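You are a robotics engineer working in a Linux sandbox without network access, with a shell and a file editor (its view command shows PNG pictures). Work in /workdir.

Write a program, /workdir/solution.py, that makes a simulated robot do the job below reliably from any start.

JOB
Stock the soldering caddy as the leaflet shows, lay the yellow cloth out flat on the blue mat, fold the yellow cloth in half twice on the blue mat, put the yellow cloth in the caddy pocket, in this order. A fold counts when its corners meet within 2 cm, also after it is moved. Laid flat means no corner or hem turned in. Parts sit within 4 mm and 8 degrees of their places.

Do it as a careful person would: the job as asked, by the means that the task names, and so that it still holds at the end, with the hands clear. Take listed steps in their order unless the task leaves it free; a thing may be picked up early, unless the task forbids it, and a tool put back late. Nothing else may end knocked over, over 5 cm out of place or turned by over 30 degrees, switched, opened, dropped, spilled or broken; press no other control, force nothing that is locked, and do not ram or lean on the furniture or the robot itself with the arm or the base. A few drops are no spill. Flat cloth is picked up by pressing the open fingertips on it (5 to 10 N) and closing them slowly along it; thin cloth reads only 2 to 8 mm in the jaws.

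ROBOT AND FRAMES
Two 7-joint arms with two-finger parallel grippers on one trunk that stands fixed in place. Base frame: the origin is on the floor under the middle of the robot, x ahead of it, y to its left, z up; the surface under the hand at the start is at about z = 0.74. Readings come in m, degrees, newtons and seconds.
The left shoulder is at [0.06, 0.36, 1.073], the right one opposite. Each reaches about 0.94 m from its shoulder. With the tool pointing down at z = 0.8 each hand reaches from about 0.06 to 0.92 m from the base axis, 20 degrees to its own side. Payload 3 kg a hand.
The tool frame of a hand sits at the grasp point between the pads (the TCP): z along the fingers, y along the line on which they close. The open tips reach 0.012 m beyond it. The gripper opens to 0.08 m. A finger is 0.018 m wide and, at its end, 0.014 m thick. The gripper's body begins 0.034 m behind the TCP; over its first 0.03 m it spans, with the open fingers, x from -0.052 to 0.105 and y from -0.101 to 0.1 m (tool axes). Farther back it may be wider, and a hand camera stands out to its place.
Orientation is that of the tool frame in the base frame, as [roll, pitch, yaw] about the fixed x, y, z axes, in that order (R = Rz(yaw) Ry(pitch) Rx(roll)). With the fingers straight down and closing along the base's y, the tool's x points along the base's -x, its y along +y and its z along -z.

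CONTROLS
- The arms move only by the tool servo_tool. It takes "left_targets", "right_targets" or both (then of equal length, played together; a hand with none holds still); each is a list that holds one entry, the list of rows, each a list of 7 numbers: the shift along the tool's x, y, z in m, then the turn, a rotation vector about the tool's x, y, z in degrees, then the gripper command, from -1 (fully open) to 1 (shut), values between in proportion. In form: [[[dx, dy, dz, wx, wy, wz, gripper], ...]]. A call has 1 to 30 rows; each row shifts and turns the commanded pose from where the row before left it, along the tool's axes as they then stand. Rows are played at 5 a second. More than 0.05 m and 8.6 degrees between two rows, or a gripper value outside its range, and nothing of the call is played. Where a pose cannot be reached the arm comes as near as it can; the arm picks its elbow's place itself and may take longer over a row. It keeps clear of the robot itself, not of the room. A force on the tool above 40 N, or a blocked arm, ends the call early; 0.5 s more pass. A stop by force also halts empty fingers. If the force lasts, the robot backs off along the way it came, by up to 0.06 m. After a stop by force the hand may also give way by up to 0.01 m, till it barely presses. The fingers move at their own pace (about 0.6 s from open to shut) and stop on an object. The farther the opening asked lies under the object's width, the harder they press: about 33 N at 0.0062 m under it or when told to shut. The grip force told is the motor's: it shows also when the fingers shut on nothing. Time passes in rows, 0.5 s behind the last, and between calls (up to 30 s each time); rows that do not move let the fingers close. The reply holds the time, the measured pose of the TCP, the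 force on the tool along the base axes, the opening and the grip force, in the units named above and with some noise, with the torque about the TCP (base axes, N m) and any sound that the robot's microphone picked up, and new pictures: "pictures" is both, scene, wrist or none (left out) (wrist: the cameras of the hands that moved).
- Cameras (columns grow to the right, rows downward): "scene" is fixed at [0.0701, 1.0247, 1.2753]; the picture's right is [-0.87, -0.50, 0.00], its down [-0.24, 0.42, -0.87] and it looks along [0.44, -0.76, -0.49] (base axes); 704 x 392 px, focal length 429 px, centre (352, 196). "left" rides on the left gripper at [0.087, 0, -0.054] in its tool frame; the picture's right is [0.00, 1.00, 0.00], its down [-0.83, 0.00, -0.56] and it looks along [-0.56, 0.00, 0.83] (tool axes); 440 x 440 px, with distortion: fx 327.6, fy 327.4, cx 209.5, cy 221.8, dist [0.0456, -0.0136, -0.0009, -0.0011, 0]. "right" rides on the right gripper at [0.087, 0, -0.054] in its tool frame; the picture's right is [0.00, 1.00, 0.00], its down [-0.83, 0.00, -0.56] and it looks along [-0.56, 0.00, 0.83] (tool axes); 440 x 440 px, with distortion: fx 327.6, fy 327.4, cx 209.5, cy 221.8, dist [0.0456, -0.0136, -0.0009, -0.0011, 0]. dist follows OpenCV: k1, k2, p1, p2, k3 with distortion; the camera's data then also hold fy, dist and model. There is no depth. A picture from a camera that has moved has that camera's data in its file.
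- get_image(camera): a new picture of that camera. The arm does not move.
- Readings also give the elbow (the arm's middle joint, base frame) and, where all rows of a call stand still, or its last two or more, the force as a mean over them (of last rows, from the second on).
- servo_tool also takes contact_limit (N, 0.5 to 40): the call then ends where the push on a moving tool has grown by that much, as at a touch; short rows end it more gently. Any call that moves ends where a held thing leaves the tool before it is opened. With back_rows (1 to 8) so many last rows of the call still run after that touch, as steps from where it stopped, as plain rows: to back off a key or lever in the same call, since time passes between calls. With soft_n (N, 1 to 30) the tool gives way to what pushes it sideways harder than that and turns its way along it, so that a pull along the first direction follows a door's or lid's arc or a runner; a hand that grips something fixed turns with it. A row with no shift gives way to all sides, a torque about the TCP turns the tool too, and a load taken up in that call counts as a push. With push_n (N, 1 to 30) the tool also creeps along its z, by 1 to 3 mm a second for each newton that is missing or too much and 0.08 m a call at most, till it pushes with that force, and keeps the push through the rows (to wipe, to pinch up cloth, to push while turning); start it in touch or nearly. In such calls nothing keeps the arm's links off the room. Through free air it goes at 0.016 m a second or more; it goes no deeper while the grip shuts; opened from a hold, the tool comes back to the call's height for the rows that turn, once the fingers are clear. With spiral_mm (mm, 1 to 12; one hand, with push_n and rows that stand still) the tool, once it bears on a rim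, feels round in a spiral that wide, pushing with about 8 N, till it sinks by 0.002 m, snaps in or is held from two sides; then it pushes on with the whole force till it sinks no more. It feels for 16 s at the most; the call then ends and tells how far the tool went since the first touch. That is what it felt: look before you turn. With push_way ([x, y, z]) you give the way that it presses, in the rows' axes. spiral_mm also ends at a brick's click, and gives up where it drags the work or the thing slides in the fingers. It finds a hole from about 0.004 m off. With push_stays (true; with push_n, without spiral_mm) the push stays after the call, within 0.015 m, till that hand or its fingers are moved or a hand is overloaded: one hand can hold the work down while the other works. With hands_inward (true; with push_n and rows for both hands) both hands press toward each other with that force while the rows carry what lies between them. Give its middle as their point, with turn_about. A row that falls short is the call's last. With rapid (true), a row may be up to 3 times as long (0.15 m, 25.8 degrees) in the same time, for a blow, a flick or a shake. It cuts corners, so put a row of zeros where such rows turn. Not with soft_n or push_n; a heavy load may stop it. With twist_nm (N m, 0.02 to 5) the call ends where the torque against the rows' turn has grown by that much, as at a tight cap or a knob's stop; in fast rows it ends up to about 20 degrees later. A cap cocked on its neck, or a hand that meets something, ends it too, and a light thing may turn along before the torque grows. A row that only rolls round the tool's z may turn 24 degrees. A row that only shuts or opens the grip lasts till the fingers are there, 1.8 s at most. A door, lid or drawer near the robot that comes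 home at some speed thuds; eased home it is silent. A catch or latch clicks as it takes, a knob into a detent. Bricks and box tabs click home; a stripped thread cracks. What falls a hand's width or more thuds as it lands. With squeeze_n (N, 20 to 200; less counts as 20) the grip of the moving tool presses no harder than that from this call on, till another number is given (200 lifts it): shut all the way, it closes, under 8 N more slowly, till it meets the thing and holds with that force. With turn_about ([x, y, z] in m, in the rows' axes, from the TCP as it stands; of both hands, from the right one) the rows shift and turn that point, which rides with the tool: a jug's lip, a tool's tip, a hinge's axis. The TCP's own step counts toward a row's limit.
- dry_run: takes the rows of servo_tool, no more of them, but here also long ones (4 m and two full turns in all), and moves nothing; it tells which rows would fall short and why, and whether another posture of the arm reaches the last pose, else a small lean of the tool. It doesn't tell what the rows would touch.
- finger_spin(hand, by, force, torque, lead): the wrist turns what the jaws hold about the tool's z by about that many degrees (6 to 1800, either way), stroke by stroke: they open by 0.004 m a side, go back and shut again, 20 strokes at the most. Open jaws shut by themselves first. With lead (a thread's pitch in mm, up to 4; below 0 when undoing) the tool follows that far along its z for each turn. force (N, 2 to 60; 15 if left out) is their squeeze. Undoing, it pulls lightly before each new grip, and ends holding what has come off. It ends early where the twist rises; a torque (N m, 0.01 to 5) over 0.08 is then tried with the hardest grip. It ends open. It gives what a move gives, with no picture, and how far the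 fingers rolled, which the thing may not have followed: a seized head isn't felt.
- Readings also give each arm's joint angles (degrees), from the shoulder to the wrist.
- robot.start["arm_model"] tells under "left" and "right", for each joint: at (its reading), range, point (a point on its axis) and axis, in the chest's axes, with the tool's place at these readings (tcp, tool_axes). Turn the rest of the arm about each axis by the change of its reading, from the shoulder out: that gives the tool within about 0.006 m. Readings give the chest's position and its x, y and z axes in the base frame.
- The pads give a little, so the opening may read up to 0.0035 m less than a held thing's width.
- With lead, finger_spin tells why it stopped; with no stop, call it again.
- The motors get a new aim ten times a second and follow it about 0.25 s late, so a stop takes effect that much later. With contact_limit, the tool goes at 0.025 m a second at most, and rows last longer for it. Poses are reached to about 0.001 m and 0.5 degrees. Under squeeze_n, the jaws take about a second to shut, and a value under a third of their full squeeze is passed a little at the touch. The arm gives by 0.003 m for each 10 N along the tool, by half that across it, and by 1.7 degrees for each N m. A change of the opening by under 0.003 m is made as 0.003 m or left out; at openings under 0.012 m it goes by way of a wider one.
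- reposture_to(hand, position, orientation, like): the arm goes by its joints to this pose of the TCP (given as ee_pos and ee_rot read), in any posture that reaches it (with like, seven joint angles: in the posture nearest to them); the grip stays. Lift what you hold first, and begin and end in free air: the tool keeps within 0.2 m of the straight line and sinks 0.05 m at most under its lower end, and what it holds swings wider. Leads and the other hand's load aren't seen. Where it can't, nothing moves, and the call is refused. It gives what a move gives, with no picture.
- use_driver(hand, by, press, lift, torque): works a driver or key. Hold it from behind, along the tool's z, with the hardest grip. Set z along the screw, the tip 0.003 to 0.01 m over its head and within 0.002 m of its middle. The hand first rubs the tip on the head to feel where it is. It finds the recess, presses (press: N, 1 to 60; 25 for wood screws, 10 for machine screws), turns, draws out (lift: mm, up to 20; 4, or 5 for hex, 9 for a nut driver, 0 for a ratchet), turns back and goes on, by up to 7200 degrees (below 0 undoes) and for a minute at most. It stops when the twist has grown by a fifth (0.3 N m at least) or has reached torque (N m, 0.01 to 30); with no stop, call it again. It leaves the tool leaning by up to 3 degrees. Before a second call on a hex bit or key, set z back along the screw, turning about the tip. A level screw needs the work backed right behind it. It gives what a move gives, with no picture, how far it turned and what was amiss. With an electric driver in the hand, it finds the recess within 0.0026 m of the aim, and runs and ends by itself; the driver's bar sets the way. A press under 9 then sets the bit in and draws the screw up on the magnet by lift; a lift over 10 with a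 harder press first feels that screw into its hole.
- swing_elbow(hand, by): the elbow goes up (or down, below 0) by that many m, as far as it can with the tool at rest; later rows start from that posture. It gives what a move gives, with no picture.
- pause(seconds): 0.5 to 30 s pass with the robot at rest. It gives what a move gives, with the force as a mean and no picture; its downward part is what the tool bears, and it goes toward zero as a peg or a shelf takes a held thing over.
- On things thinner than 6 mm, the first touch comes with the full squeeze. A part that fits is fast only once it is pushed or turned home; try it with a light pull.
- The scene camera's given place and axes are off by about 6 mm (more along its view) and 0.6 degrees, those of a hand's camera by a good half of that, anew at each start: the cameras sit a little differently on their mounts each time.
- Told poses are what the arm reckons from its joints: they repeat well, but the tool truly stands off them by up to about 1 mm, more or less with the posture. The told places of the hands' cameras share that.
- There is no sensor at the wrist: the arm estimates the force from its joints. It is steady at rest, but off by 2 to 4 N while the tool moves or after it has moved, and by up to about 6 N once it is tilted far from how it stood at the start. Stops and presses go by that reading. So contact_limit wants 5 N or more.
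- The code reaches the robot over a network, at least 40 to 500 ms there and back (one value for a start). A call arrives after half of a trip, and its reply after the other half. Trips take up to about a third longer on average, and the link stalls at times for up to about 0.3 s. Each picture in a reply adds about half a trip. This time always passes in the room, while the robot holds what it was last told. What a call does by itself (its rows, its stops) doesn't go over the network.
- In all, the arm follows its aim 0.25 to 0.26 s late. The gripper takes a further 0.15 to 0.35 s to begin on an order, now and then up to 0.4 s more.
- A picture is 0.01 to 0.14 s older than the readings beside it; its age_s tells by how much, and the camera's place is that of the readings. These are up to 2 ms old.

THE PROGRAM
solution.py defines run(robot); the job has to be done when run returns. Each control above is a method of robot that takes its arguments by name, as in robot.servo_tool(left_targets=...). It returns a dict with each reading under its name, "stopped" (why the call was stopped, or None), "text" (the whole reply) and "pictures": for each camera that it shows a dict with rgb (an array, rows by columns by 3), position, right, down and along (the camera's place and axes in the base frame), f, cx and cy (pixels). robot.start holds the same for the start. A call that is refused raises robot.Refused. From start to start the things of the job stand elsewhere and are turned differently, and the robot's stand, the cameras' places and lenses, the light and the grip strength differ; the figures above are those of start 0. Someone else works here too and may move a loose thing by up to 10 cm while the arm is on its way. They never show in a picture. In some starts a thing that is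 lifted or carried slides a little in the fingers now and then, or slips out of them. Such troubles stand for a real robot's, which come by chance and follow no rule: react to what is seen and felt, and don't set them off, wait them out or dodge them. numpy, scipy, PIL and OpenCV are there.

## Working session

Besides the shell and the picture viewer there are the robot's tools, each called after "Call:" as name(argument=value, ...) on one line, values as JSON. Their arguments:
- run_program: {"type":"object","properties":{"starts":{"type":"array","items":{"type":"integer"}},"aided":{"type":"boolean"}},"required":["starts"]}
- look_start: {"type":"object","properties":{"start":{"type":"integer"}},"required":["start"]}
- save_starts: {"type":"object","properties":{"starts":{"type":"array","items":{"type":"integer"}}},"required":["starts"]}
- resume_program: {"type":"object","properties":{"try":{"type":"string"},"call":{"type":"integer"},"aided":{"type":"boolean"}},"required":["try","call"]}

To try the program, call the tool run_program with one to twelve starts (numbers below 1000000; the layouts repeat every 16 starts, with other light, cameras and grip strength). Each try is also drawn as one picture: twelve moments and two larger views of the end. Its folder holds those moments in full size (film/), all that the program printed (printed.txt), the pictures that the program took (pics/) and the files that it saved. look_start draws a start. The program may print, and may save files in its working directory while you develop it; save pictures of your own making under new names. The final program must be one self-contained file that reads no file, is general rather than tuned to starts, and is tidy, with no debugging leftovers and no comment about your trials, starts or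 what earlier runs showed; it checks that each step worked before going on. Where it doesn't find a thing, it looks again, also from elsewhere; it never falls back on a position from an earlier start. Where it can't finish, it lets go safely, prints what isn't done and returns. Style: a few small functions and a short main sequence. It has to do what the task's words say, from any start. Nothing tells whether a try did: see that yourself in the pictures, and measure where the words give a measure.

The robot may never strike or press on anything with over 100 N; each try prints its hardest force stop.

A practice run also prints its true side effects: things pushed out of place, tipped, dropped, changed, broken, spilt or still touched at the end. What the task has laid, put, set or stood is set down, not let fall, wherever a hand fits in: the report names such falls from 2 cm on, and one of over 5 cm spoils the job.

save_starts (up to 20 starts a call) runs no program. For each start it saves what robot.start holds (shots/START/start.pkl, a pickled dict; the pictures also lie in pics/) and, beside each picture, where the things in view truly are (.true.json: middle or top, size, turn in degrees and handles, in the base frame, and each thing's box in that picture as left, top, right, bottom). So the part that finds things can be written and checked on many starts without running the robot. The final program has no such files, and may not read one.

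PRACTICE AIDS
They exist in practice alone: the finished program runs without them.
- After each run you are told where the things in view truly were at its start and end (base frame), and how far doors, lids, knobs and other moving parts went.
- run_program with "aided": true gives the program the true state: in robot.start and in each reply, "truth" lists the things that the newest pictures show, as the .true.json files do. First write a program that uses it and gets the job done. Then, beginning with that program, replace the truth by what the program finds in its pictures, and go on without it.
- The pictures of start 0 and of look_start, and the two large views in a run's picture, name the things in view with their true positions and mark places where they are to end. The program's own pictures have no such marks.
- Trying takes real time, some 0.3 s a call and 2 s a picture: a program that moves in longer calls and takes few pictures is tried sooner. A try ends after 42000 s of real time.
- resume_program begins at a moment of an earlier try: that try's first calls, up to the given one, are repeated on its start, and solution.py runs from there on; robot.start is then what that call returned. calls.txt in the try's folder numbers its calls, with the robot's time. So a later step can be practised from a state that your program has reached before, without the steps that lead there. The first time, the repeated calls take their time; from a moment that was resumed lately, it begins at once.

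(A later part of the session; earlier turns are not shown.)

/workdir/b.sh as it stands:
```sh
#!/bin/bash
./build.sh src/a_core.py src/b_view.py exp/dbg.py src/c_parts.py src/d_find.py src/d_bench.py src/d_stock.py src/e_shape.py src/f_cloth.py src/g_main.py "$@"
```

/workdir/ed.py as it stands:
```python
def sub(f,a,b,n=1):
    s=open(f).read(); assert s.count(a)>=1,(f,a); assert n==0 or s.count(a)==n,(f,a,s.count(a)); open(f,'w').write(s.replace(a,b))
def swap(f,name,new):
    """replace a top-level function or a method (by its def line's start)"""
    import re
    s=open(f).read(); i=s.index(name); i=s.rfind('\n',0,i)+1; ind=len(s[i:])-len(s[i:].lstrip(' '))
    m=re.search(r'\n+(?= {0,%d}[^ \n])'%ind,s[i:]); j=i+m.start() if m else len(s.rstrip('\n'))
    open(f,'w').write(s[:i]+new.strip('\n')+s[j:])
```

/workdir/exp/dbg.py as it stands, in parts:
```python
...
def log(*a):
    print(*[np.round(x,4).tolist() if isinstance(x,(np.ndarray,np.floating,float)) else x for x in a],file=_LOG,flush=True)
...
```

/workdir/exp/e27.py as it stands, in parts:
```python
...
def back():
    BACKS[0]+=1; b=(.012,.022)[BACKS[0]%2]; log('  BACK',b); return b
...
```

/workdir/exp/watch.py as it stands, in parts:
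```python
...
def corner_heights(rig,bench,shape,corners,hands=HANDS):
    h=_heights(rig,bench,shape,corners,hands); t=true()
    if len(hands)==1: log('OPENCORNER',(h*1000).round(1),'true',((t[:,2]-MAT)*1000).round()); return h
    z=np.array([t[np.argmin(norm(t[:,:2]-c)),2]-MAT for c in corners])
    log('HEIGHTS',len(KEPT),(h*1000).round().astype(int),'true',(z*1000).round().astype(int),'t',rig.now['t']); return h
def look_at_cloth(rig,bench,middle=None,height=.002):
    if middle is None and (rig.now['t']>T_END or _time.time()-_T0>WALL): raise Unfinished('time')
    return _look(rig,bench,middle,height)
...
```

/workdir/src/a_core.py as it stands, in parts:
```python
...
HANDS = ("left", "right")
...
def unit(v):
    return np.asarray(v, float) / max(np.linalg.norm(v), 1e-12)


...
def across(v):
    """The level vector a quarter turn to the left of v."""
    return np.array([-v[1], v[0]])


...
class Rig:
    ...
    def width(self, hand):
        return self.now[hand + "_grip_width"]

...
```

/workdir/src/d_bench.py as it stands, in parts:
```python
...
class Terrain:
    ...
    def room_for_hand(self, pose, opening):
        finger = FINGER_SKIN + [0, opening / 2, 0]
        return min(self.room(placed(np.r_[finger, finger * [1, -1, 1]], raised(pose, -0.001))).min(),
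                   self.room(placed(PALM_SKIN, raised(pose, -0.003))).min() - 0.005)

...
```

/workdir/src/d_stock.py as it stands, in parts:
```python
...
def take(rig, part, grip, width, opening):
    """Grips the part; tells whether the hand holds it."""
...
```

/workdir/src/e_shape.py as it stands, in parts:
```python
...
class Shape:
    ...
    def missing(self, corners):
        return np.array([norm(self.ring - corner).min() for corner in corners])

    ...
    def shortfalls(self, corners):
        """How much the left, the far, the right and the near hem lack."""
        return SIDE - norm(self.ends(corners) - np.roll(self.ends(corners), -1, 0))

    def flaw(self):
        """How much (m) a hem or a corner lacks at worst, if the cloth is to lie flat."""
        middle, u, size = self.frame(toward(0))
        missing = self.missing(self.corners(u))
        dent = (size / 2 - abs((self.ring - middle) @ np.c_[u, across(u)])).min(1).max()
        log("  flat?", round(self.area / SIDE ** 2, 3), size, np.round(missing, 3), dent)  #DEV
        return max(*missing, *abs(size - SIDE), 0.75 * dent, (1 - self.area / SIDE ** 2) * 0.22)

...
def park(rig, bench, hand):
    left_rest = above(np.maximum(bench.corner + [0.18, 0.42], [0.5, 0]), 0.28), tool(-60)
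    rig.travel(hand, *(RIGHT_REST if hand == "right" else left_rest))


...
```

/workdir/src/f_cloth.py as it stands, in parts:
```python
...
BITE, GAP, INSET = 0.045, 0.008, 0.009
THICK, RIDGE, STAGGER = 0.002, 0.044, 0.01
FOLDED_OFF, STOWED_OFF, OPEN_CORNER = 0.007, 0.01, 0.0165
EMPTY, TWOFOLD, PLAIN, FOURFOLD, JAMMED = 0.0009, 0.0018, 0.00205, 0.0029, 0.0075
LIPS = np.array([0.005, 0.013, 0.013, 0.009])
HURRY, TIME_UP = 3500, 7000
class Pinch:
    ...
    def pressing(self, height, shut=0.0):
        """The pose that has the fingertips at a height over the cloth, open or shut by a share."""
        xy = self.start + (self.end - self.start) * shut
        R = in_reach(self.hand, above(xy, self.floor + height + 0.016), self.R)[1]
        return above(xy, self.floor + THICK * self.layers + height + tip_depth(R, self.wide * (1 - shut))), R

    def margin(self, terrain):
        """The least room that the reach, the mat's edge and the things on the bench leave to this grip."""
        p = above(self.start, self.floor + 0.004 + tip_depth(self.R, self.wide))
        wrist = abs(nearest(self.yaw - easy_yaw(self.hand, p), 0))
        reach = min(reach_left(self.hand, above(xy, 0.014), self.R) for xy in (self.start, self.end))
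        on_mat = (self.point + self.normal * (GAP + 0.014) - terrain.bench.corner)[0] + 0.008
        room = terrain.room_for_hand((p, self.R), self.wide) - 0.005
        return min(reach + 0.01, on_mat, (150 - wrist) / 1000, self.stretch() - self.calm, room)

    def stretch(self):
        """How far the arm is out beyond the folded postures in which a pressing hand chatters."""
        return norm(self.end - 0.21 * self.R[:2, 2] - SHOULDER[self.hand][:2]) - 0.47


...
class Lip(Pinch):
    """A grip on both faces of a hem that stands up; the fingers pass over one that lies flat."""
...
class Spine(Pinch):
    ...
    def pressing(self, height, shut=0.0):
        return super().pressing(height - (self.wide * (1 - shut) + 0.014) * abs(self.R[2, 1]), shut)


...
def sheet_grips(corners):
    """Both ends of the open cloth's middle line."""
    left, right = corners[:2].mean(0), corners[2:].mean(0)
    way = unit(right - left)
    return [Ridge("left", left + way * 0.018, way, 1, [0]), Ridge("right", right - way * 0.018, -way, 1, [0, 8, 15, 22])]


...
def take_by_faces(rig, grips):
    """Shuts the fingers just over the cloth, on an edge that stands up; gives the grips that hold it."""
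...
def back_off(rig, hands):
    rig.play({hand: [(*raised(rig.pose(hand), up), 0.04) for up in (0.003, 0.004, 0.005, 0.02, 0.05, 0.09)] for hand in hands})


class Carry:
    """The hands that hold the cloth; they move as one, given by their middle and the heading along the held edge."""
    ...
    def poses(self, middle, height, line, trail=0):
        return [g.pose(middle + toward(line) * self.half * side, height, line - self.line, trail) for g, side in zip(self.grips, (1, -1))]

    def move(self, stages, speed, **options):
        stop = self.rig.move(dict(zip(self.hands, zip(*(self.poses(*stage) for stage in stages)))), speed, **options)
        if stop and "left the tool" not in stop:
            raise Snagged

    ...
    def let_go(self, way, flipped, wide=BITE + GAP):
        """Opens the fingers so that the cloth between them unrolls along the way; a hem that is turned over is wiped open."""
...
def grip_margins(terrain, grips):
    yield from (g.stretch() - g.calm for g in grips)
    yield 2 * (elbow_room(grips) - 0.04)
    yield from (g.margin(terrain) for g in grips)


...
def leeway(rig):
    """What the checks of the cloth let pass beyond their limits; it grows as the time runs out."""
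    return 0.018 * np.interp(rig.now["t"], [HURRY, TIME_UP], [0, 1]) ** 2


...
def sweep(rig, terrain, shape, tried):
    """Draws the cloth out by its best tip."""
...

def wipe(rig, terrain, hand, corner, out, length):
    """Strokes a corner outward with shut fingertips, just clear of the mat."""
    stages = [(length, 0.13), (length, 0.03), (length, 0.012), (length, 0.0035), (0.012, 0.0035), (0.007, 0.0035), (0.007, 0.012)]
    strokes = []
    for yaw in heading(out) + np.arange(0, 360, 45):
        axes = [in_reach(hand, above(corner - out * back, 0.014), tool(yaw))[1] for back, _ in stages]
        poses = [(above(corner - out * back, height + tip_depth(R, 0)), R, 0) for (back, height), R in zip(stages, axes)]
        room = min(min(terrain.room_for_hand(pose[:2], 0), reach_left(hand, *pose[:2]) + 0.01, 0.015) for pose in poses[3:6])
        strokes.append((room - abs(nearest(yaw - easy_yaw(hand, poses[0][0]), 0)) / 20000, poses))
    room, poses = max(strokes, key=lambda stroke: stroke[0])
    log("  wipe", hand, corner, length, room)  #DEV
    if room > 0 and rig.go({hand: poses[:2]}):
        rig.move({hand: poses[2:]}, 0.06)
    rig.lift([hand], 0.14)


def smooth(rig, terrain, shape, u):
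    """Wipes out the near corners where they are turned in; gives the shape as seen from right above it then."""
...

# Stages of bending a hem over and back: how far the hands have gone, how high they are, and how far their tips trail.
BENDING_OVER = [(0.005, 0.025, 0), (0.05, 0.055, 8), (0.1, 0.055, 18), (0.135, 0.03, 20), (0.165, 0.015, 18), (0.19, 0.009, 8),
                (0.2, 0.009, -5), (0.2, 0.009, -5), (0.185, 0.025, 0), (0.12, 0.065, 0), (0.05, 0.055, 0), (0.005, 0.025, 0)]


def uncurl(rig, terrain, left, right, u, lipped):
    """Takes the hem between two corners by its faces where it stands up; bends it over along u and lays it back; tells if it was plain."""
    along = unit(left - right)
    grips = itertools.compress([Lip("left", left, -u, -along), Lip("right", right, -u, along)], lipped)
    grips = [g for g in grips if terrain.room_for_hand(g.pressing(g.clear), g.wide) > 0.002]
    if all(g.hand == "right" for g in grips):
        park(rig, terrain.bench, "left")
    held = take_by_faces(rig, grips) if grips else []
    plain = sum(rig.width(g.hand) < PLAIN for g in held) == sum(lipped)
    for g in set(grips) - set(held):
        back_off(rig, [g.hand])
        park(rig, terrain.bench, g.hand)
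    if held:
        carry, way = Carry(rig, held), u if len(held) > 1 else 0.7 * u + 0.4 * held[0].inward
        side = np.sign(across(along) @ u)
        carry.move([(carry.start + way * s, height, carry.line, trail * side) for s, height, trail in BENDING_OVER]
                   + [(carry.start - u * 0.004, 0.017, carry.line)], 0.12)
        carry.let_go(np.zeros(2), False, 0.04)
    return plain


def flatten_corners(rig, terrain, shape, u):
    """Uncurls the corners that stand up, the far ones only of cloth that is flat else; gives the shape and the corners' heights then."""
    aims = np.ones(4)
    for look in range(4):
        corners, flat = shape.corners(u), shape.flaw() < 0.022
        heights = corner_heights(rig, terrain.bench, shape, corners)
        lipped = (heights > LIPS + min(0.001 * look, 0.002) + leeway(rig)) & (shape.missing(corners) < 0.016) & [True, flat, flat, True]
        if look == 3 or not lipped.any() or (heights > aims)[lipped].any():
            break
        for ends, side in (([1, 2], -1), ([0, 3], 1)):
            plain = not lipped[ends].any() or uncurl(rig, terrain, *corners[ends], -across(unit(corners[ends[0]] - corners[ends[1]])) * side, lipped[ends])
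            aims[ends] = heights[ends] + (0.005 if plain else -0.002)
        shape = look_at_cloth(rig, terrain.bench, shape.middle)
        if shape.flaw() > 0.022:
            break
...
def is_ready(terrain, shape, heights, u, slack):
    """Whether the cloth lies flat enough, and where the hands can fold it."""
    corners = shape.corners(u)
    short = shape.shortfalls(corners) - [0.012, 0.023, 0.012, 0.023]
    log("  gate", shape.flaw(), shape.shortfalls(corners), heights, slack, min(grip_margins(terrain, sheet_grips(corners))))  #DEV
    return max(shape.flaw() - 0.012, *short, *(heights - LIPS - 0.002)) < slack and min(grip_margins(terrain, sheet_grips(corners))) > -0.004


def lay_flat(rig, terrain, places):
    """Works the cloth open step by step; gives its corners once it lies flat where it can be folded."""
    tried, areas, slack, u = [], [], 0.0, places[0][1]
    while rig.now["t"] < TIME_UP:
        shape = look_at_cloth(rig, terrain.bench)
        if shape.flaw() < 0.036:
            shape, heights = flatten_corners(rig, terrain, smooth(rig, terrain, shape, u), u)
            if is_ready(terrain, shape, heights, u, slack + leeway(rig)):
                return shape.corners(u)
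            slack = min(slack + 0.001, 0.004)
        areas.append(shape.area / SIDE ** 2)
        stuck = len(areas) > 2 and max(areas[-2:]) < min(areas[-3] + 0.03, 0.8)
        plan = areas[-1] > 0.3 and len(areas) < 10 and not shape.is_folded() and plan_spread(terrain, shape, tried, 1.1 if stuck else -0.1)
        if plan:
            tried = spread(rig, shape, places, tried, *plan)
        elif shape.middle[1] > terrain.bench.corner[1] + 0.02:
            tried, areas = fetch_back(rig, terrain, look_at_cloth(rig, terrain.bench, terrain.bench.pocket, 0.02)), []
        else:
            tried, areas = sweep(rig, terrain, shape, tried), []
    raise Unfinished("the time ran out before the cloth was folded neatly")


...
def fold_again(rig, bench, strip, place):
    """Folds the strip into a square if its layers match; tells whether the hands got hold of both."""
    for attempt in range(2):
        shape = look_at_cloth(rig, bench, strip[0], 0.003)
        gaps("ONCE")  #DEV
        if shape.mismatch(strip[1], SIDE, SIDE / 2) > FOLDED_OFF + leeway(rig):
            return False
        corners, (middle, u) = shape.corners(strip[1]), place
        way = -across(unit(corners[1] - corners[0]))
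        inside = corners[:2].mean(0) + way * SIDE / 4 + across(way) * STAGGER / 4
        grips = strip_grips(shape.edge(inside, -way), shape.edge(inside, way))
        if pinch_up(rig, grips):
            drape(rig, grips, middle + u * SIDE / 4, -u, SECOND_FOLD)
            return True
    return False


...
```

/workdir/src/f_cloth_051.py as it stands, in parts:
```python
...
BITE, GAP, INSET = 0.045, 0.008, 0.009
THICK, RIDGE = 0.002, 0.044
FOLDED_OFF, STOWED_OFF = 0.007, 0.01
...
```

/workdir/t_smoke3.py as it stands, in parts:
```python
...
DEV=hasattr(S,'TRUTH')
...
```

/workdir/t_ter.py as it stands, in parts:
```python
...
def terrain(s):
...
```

```bash
cd /workdir && cp src/f_cloth.py src/f_cloth_052.py && cat > /tmp/e.py <<'E'
from ed import *
f='src/f_cloth.py'
sub(f,"""        room = terrain.room_for_hand((p, self.R), self.wide) - 0.005
        return min(reach + 0.01, on_mat, (150 - wrist) / 1000, self.stretch() - self.calm, room)""",
"""        room = min(terrain.room_for_hand((p + np.r_[self.end - self.start, 0] * s, self.R), self.wide * (1 - s)) for s in (0, 0.4, 0.8))
        return min(reach + 0.01, on_mat, (150 - wrist) / 1000, self.stretch() - self.calm, room - 0.005)""")
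sub(f," + across(way) * STAGGER / 4","")
sub(f,"THICK, RIDGE, STAGGER = 0.002, 0.044, 0.01","THICK, RIDGE = 0.002, 0.044")
sub(f,"LIPS = np.array([0.005, 0.013, 0.013, 0.009])","CURLED, LIPS = np.array([0.005, 0.007, 0.007, 0.007]), np.array([0.007, 0.015, 0.015, 0.011])")
s=open(f).read()
a,b=s.index('def wipe('),s.index('def lay_flat(')
new='''# Stages of bending a hem over and back: how far the hands have gone, how high they are, and how far their tips trail.
BENDING_OVER = (0.005, 0.025, 0), (0.05, 0.055, 8), (0.1, 0.055, 18), (0.135, 0.03, 20), (0.165, 0.015, 18), (0.19, 0.009, 8), (0.2, 0.009, -5)
BENDING_BACK = (0.185, 0.025, 0), (0.12, 0.065, 0), (0.05, 0.055, 0), (0.005, 0.025, 0), (-0.004, 0.017, 0)


def bend_over(rig, terrain, grips, u):
    """Bends the held hem over along u, as sharply as the room allows, and lays it back."""
    carry, way = Carry(rig, grips), u if len(grips) > 1 else 0.7 * u + 0.4 * grips[0].inward
    side = np.sign(across(grips[0].inward) @ u) * (1 if grips[0].hand == "right" else -1)

    def stage(ahead, height, trail):
        return carry.start + way * ahead, height, carry.line, trail * side

    tilts = [stage(0.2, 0.009, trail) for trail in (-24, -18, -12)]
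    tilts = [tilt for tilt in tilts if min(terrain.room_for_hand(pose, 0.002) for pose in carry.poses(*tilt)) > 0.002]
    use, hold = np.random.randint(2), np.random.randint(2)  #DEV
    log("  BEND", abs(tilts[0][3]) * use if tilts else 0, hold * 4, len(tilts))  #DEV
    tilts = tilts * use  #DEV
    carry.move([stage(*step) for step in BENDING_OVER] + tilts[:1], 0.12)
    if hold: rig.now = rig.robot.pause(seconds=4)  #DEV
    carry.move([stage(*step) for step in BENDING_BACK], 0.12)
    carry.let_go(np.zeros(2), False, 0.04)


def uncurl(rig, terrain, left, right, u, curled):
    """Takes the ends of a hem by their faces where they stand up, and bends them the other way; tells which ends it could take."""
    along = unit(left - right)
    grips = itertools.compress([Lip("left", left, -u, -along), Lip("right", right, -u, along)], curled)
    grips = [g for g in grips if terrain.room_for_hand(g.pressing(g.clear), g.wide) > 0.002]
    if all(g.hand == "right" for g in grips):
        park(rig, terrain.bench, "left")
    held = [g for g in take_by_faces(rig, grips) if rig.width(g.hand) < PLAIN] if grips else []
    for g in set(grips) - set(held):
        back_off(rig, [g.hand])
        park(rig, terrain.bench, g.hand)
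    if held:
        bend_over(rig, terrain, held, u)
    return [hand in [g.hand for g in held] for hand in HANDS]


def outline_lack(shape, u):
    """By how much (m) the outline misses that of flat cloth."""
    return max(shape.flaw() - 0.012, *(shape.shortfalls(shape.corners(u)) - [0.012, 0.023, 0.012, 0.023]))


def flatten_corners(rig, terrain, shape, u, slack):
    """Uncurls the corners that stand up; gives the cloth's shape then, and whether it lies flat."""
    shape, plain = look_at_cloth(rig, terrain.bench, shape.middle), np.ones(4, bool)
    for look in range(4):
        corners = shape.corners(u)
        heights = corner_heights(rig, terrain.bench, shape, corners)
        curled = plain & (heights > (CURLED if look == 0 else LIPS - 0.001) + leeway(rig)) & (shape.missing(corners) < 0.022)
        log("  gate", shape.flaw(), shape.shortfalls(corners), heights, slack, look, plain * 1)  #DEV
        if look == 3 or not curled.any():
            break
        for ends, side in (([1, 2], -1), ([0, 3], 1)):
            if curled[ends].any():
                inward = -across(unit(corners[ends[0]] - corners[ends[1]])) * side
                plain[ends] &= ~curled[ends] | uncurl(rig, terrain, *corners[ends], inward, curled[ends])
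        shape = look_at_cloth(rig, terrain.bench, shape.middle)
        if outline_lack(shape, u) > slack + 0.002:
            log("  hopeless", shape.flaw(), shape.shortfalls(shape.corners(u)))  #DEV
            break
    return shape, max(outline_lack(shape, u), *(heights - LIPS)) < slack


'''
open(f,'w').write(s[:a]+new+s[b:])
sub(f,"""            shape, heights = flatten_corners(rig, terrain, smooth(rig, terrain, shape, u), u)
            if is_ready(terrain, shape, heights, u, slack + leeway(rig)):
                return shape.corners(u)
""","""            shape, flat = flatten_corners(rig, terrain, shape, u, slack + leeway(rig))
            log("  FLAT", flat, min(grip_margins(terrain, sheet_grips(shape.corners(u)))), rig.now["t"])  #DEV
            if flat and min(grip_margins(terrain, sheet_grips(shape.corners(u)))) > -0.004:
                return shape.corners(u)
""")
E
PYTHONPATH=. python3 /tmp/e.py; cat t_smoke3.py; sed -n 1,60p fake.py
```

```text
# smoke test of the cloth chain with a synthetic cloth; reports the least room per calling function. args: start (of run 039)
from fake import *
import inspect,collections,warnings; warnings.simplefilter('ignore')
ST=int(sys.argv[1]); L=ST%16; rng=np.random.default_rng(ST); FREE=pickle.load(open('v/free.pkl','rb'))[ST]
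T=start_truth(L); bc=T['caddy board']['centre']; c=(np.array([bc[0],bc[1]+.035,.772]),np.eye(3)); C=np.array(bc[:2])-[.185,.25]
W={'poly':C+[.2,-.2]+np.array([[0,.06],[.07,0],[.02,-.08],[-.06,-.03]])}
DEV=hasattr(S,'TRUTH')
def setc(poly,own,z=[.745]*4):
    W['poly']=poly; W['z']=np.array(z)
    if DEV: S.TRUTH['yellow cloth']={'own_corners':np.c_[own,z].tolist(),'lies_open':1,'top_z':.75}
ROOM=collections.defaultdict(lambda:[9,9,9]); TER=[]
class F(Fake):
    def get_image(s,camera):
        p=np.array(s.n[camera+'_ee_pos']); R=Ro.from_euler('xyz',s.n[camera+'_ee_rot'],degrees=True).as_matrix()
        d=dict(position=p+R@S.LENS,right=R@[0,1,0],down=R@[-.829,0,-.559],along=R@[-.559,0,.829],f=327.,cx=215.,cy=220.,rgb=np.zeros((440,440,3),np.uint8)+np.uint8([60,100,140]))
        v=S.View(d,np.zeros(6)); P=np.c_[W['poly'],[.742]*4]; cv2.fillPoly(d['rgb'],[np.int32(v.pixels(P)*16)],(220,180,10),shift=4)
        for i in range(4):
            if W['z'][i]>.746:
                a,b=S.unit(P[i-1]-P[i])*.02,S.unit(P[(i+1)%4]-P[i])*.02
                cv2.fillPoly(d['rgb'],[np.int32(v.pixels(np.array([P[i]+a,P[i]+b,P[i]+(a+b)*.25+[0,0,W['z'][i]-.742]]))*16)],(220,180,10),shift=4)
        for f in p+S.fingers(s.n[camera+'_grip_width'])@R.T: cv2.fillConvexPoly(d['rgb'],cv2.convexHull(np.int32(v.pixels(f))),(20,20,20))
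        if inspect.stack()[2][3]=='corner_heights': cv2.imwrite('/workdir/v/low_%s.png'%camera,d['rgb'][:,:,::-1])
        return {'pictures':{camera:d}}
    def servo_tool(s,**k):
        who=[f[3] for f in inspect.stack() if f[3] in('uncurl','corner_heights','take_stack','lay_in_pocket','drape','spread','sweep','wipe','pinch_up','look_at_cloth','fetch_back')]
        if TER and who:
            at={h:(np.array(s.n[h+'_ee_pos']),Ro.from_euler('xyz',s.n[h+'_ee_rot'],degrees=True)) for h in S.HANDS}; op={h:s.n[h+'_grip_width'] for h in S.HANDS}
            for i in range(len(next(v for n,v in k.items() if n.endswith('targets'))[0])):
                for h in S.HANDS:
                    if h+'_targets' in k: r=k[h+'_targets'][0][i]; p,R=at[h]; at[h]=p+R.apply(r[:3]),R*Ro.from_rotvec(r[3:6],degrees=True); op[h]=(1-r[6])*.04
                P={h:(p,R.as_matrix()) for h,(p,R) in at.items()}
                now=[min(TER[0].room_for_hand(S.raised(P[h],.003),op[h]) for h in P),S.arms_apart(P['left'],P['right']),min(S.reach_left(h,*P[h]) for h in P)]
                ROOM[who[-1]]=np.minimum(ROOM[who[-1]],now)
        return super().servo_tool(**k)
r=F(L,[]); del r.start['truth']; r.n.pop('truth'); setc(W['poly'],W['poly'])
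def mb(rig):
    b=S.Bench(c,S.leaflet_parts(),[rig.view('left')]); b.grey=np.array([90.,90,90]); b.free=FREE.copy(); b.note=lambda v:v; return b
S.meet_bench=mb
def st(rig,b):
    for p in b.parts: p.pose=b.seat(p,90)
    rig.travel('left',S.above(c[0],.3),S.tool(-60)); rig.travel('right',*S.RIGHT_REST)
    TER.append(S.Terrain(b,b.solids(),10))
S.stock=st; S.STOCK=1; S.T_END=900
def wrap(name,after,before=None):
    f=getattr(S,name)
    def g(*a):
        if before: before(*a)
        x=f(*a); after(*a); return x
    setattr(S,name,g)
loose=lambda *a: setc(*[C+[.2,-.2]+np.array([[.1,.14],[.1,-.14],[-.1,-.05],[-.12,.14]])]*2)
wrap('sweep',loose); wrap('fetch_back',loose)
wrap('spread',lambda rig,sh,place,*a: setc(*[S.corners_of(*place[0],.295,.295)]*2,.74+rng.choice([.003,.013,.018],4)))
wrap('uncurl',lambda *a: setc(W['poly'],W['poly'],np.where(rng.random(4)<.5,.743,W['z'])))
def draped(rig,grips,hem,way,*a):
    if grips[-1].layers==1: u=S.across(way); k=S.corners_of(hem+way*.07,u,.295,.145)
    else: k=S.corners_of(hem+way*.07,way,.146,.146)
    setc(k,k)
N=[0]
def pk(rig,b,g,c):
    N[0]+=1; k=S.corners_of(b.pocket,S.toward(2),.147+.03*(N[0]==1),.147); setc(k,k)
wrap('lay_in_pocket',pk); wrap('drape',draped)
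_w=S.Rig.width
S.Rig.width=lambda s,h: 0.0 if inspect.stack()[2][3]=='take_by_faces' and rng.random()<.2 else _w(s,h)
S.run(r); print(ST,r.calls,r.n['t'],{k:np.round(np.array(v)*1000).astype(int).tolist() for k,v in ROOM.items()})
if DEV: print('\n'.join(l[:170] for l in open('/tmp/off/log.txt').read().split('\n') if l.startswith(('HEIGHTS','  gate','Trace','  File','  KEPT')) or 'Error' in l or len(sys.argv)>2)[-1500:])
# smoke test: a robot that only integrates rows and hands out saved pictures
from off import *
import pickle
from scipy.spatial.transform import Rotation as Ro
class Fake:
    class Refused(Exception): pass
    def __init__(s,start,files):
        s.start=pickle.load(open(f'/workdir/shots/{start%16}/start.pkl','rb')); s.start['truth']=list(start_truth(start).values()); s.n=dict(s.start); s.files=list(files); s.calls=0
    def servo_tool(s,**k):
        s.calls+=1; n=dict(s.n)
        for h in('left','right'):
            if h+'_targets' in k:
                rows=k[h+'_targets'][0]; assert 1<=len(rows)<=30,len(rows)
                p=np.array(n[h+'_ee_pos']); R=Ro.from_euler('xyz',n[h+'_ee_rot'],degrees=True)
                for r in rows:
                    assert np.linalg.norm(r[:3])<=.05 and np.linalg.norm(r[3:6])<=8.6,r
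                    p=p+R.apply(r[:3]); R=R*Ro.from_rotvec(r[3:6],degrees=True); assert p[2]>.750,p
                n[h+'_ee_pos']=p.round(4).tolist(); n[h+'_ee_rot']=R.as_euler('xyz',degrees=True).round(2).tolist(); n[h+'_grip_width']=max(.004,(1-r[6])*.04)
        if 'left_targets' in k and 'right_targets' in k: assert len(k['left_targets'][0])==len(k['right_targets'][0])
        n['text']=''; n['t']=round(n['t']+len(rows)/5+.7,1); s.n=n; return n
    def reposture_to(s,**k): return s.n
    def dry_run(s,**k): return {'text':'every row is in reach'}
    def get_image(s,camera):
        if s.n[camera+'_ee_pos'][2]>1.1 and len(s.files)>1 or not hasattr(s,'f'): s.f=s.files.pop(0)
        return {'pictures':{camera:shot(s.f)}}
if __name__=='__main__':
    r=Fake(49,[f'runs/010_start49/pics/{k:03d}_right.png' for k in (80,89,97,97,97)])
    S.corner_below=lambda rig,hand,way,outward: rig.pose(hand)[0][:2]+way*.07+outward*.018
    S.note_truth(r.start); S.run(r); print(r.calls,r.n['t']); print(open('/tmp/off/log.txt').read()[-1500:])
```

```bash
cd /workdir && sed -i 's/    def reposture_to(s,\*\*k): return s.n/&\n    def pause(s,**k): return s.n/' fake.py && sed -i "s/^S.Rig.width=lambda s,h: .*/S.Rig.width=lambda s,h: 0.0 if inspect.stack()[2][3]=='take_by_faces' and rng.random()<.2 else .0018 if 'uncurl' in [f[3] for f in inspect.stack()[1:4]] and s.opening[h]<.001 else _w(s,h)/" t_smoke3.py && cat > exp/e32.py <<'E'
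PICS='none'; T_END=1500; WALL=2700; STOCK=0
_pocket=into_pocket
def into_pocket(rig,bench,place):
    ok=_pocket(rig,bench,place); log('RESULT',ok,rig.now['t'])
    if ok and (rig.now['t']>T_END-400 or _time.time()-_T0>WALL-700): return True
    return False
E
./b.sh exp/watch.py exp/e32.py && python3 t_smoke3.py 641 2>&1 | tail -12 | cut -c1-600; grep BEND /tmp/off/log.txt; python3 t_smoke3.py 644 2>&1 | head -2 | cut -c1-600;  grep BEND /tmp/off/log.txt
```

```text
2116 solution.py
st done 6.4
stow_cloth done 533.4
641 210 533.4 {'look_at_cloth': [53, 60, 12], 'sweep': [25, 312, 144], 'spread': [14, 142, 17], 'corner_heights': [168, 425, 128], 'uncurl': [8, 147, 54], 'pinch_up': [12, 78, 109], 'drape': [22, 86, 5], 'take_stack': [70, 60, 124], 'lay_in_pocket': [3, 60, 34], 'fetch_back': [25, 136, 32]}
HEIGHTS 0 [16, 2, 12, 17] true [18, 3, 13, 18] t 91.3
  gate 0.0011 [0.0012, 0.001, 0.0005, -0.0001] [0.0165, 0.002, 0.012, 0.017] 0.0 0 [1, 1, 1, 1]
HEIGHTS 0 [2, 2, 1, 1] true [3, 3, 3, 3] t 149.4
  gate 0.0014 [0.0016, 0.001, 0.0022, -0.0001] [0.002, 0.0025, 0.001, 0.001] 0.0 1 [1, 1, 1, 1]
HEIGHTS 0 [16, 12, 16, 1] true [18, 13, 18, 3] t 355.3
  gate 0.0012 [-0.0004, -0.0005, 0.0007, -0.0008] [0.0165, 0.012, 0.016, 0.001] 0.0 0 [1, 1, 1, 1]
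HEIGHTS 0 [0, 2, 2, 2] true [3, 3, 3, 3] t 414.4
  gate 0.0013 [0.0018, 0.0022, 0.0014, 0.0009] [0.0005, 0.0025, 0.0015, 0.0015] 0.0 1 [1, 1, 1, 1]
  BEND 24.0 0 3
  BEND 0.0 4 3
  BEND 0.0 0 3
  BEND 0.0 0 3
st done 6.0
stow_cloth done 580.5
  BEND 24.0 4 3
  BEND 0.0 4 3
  BEND 24.0 4 3
  BEND 24.0 4 3
```

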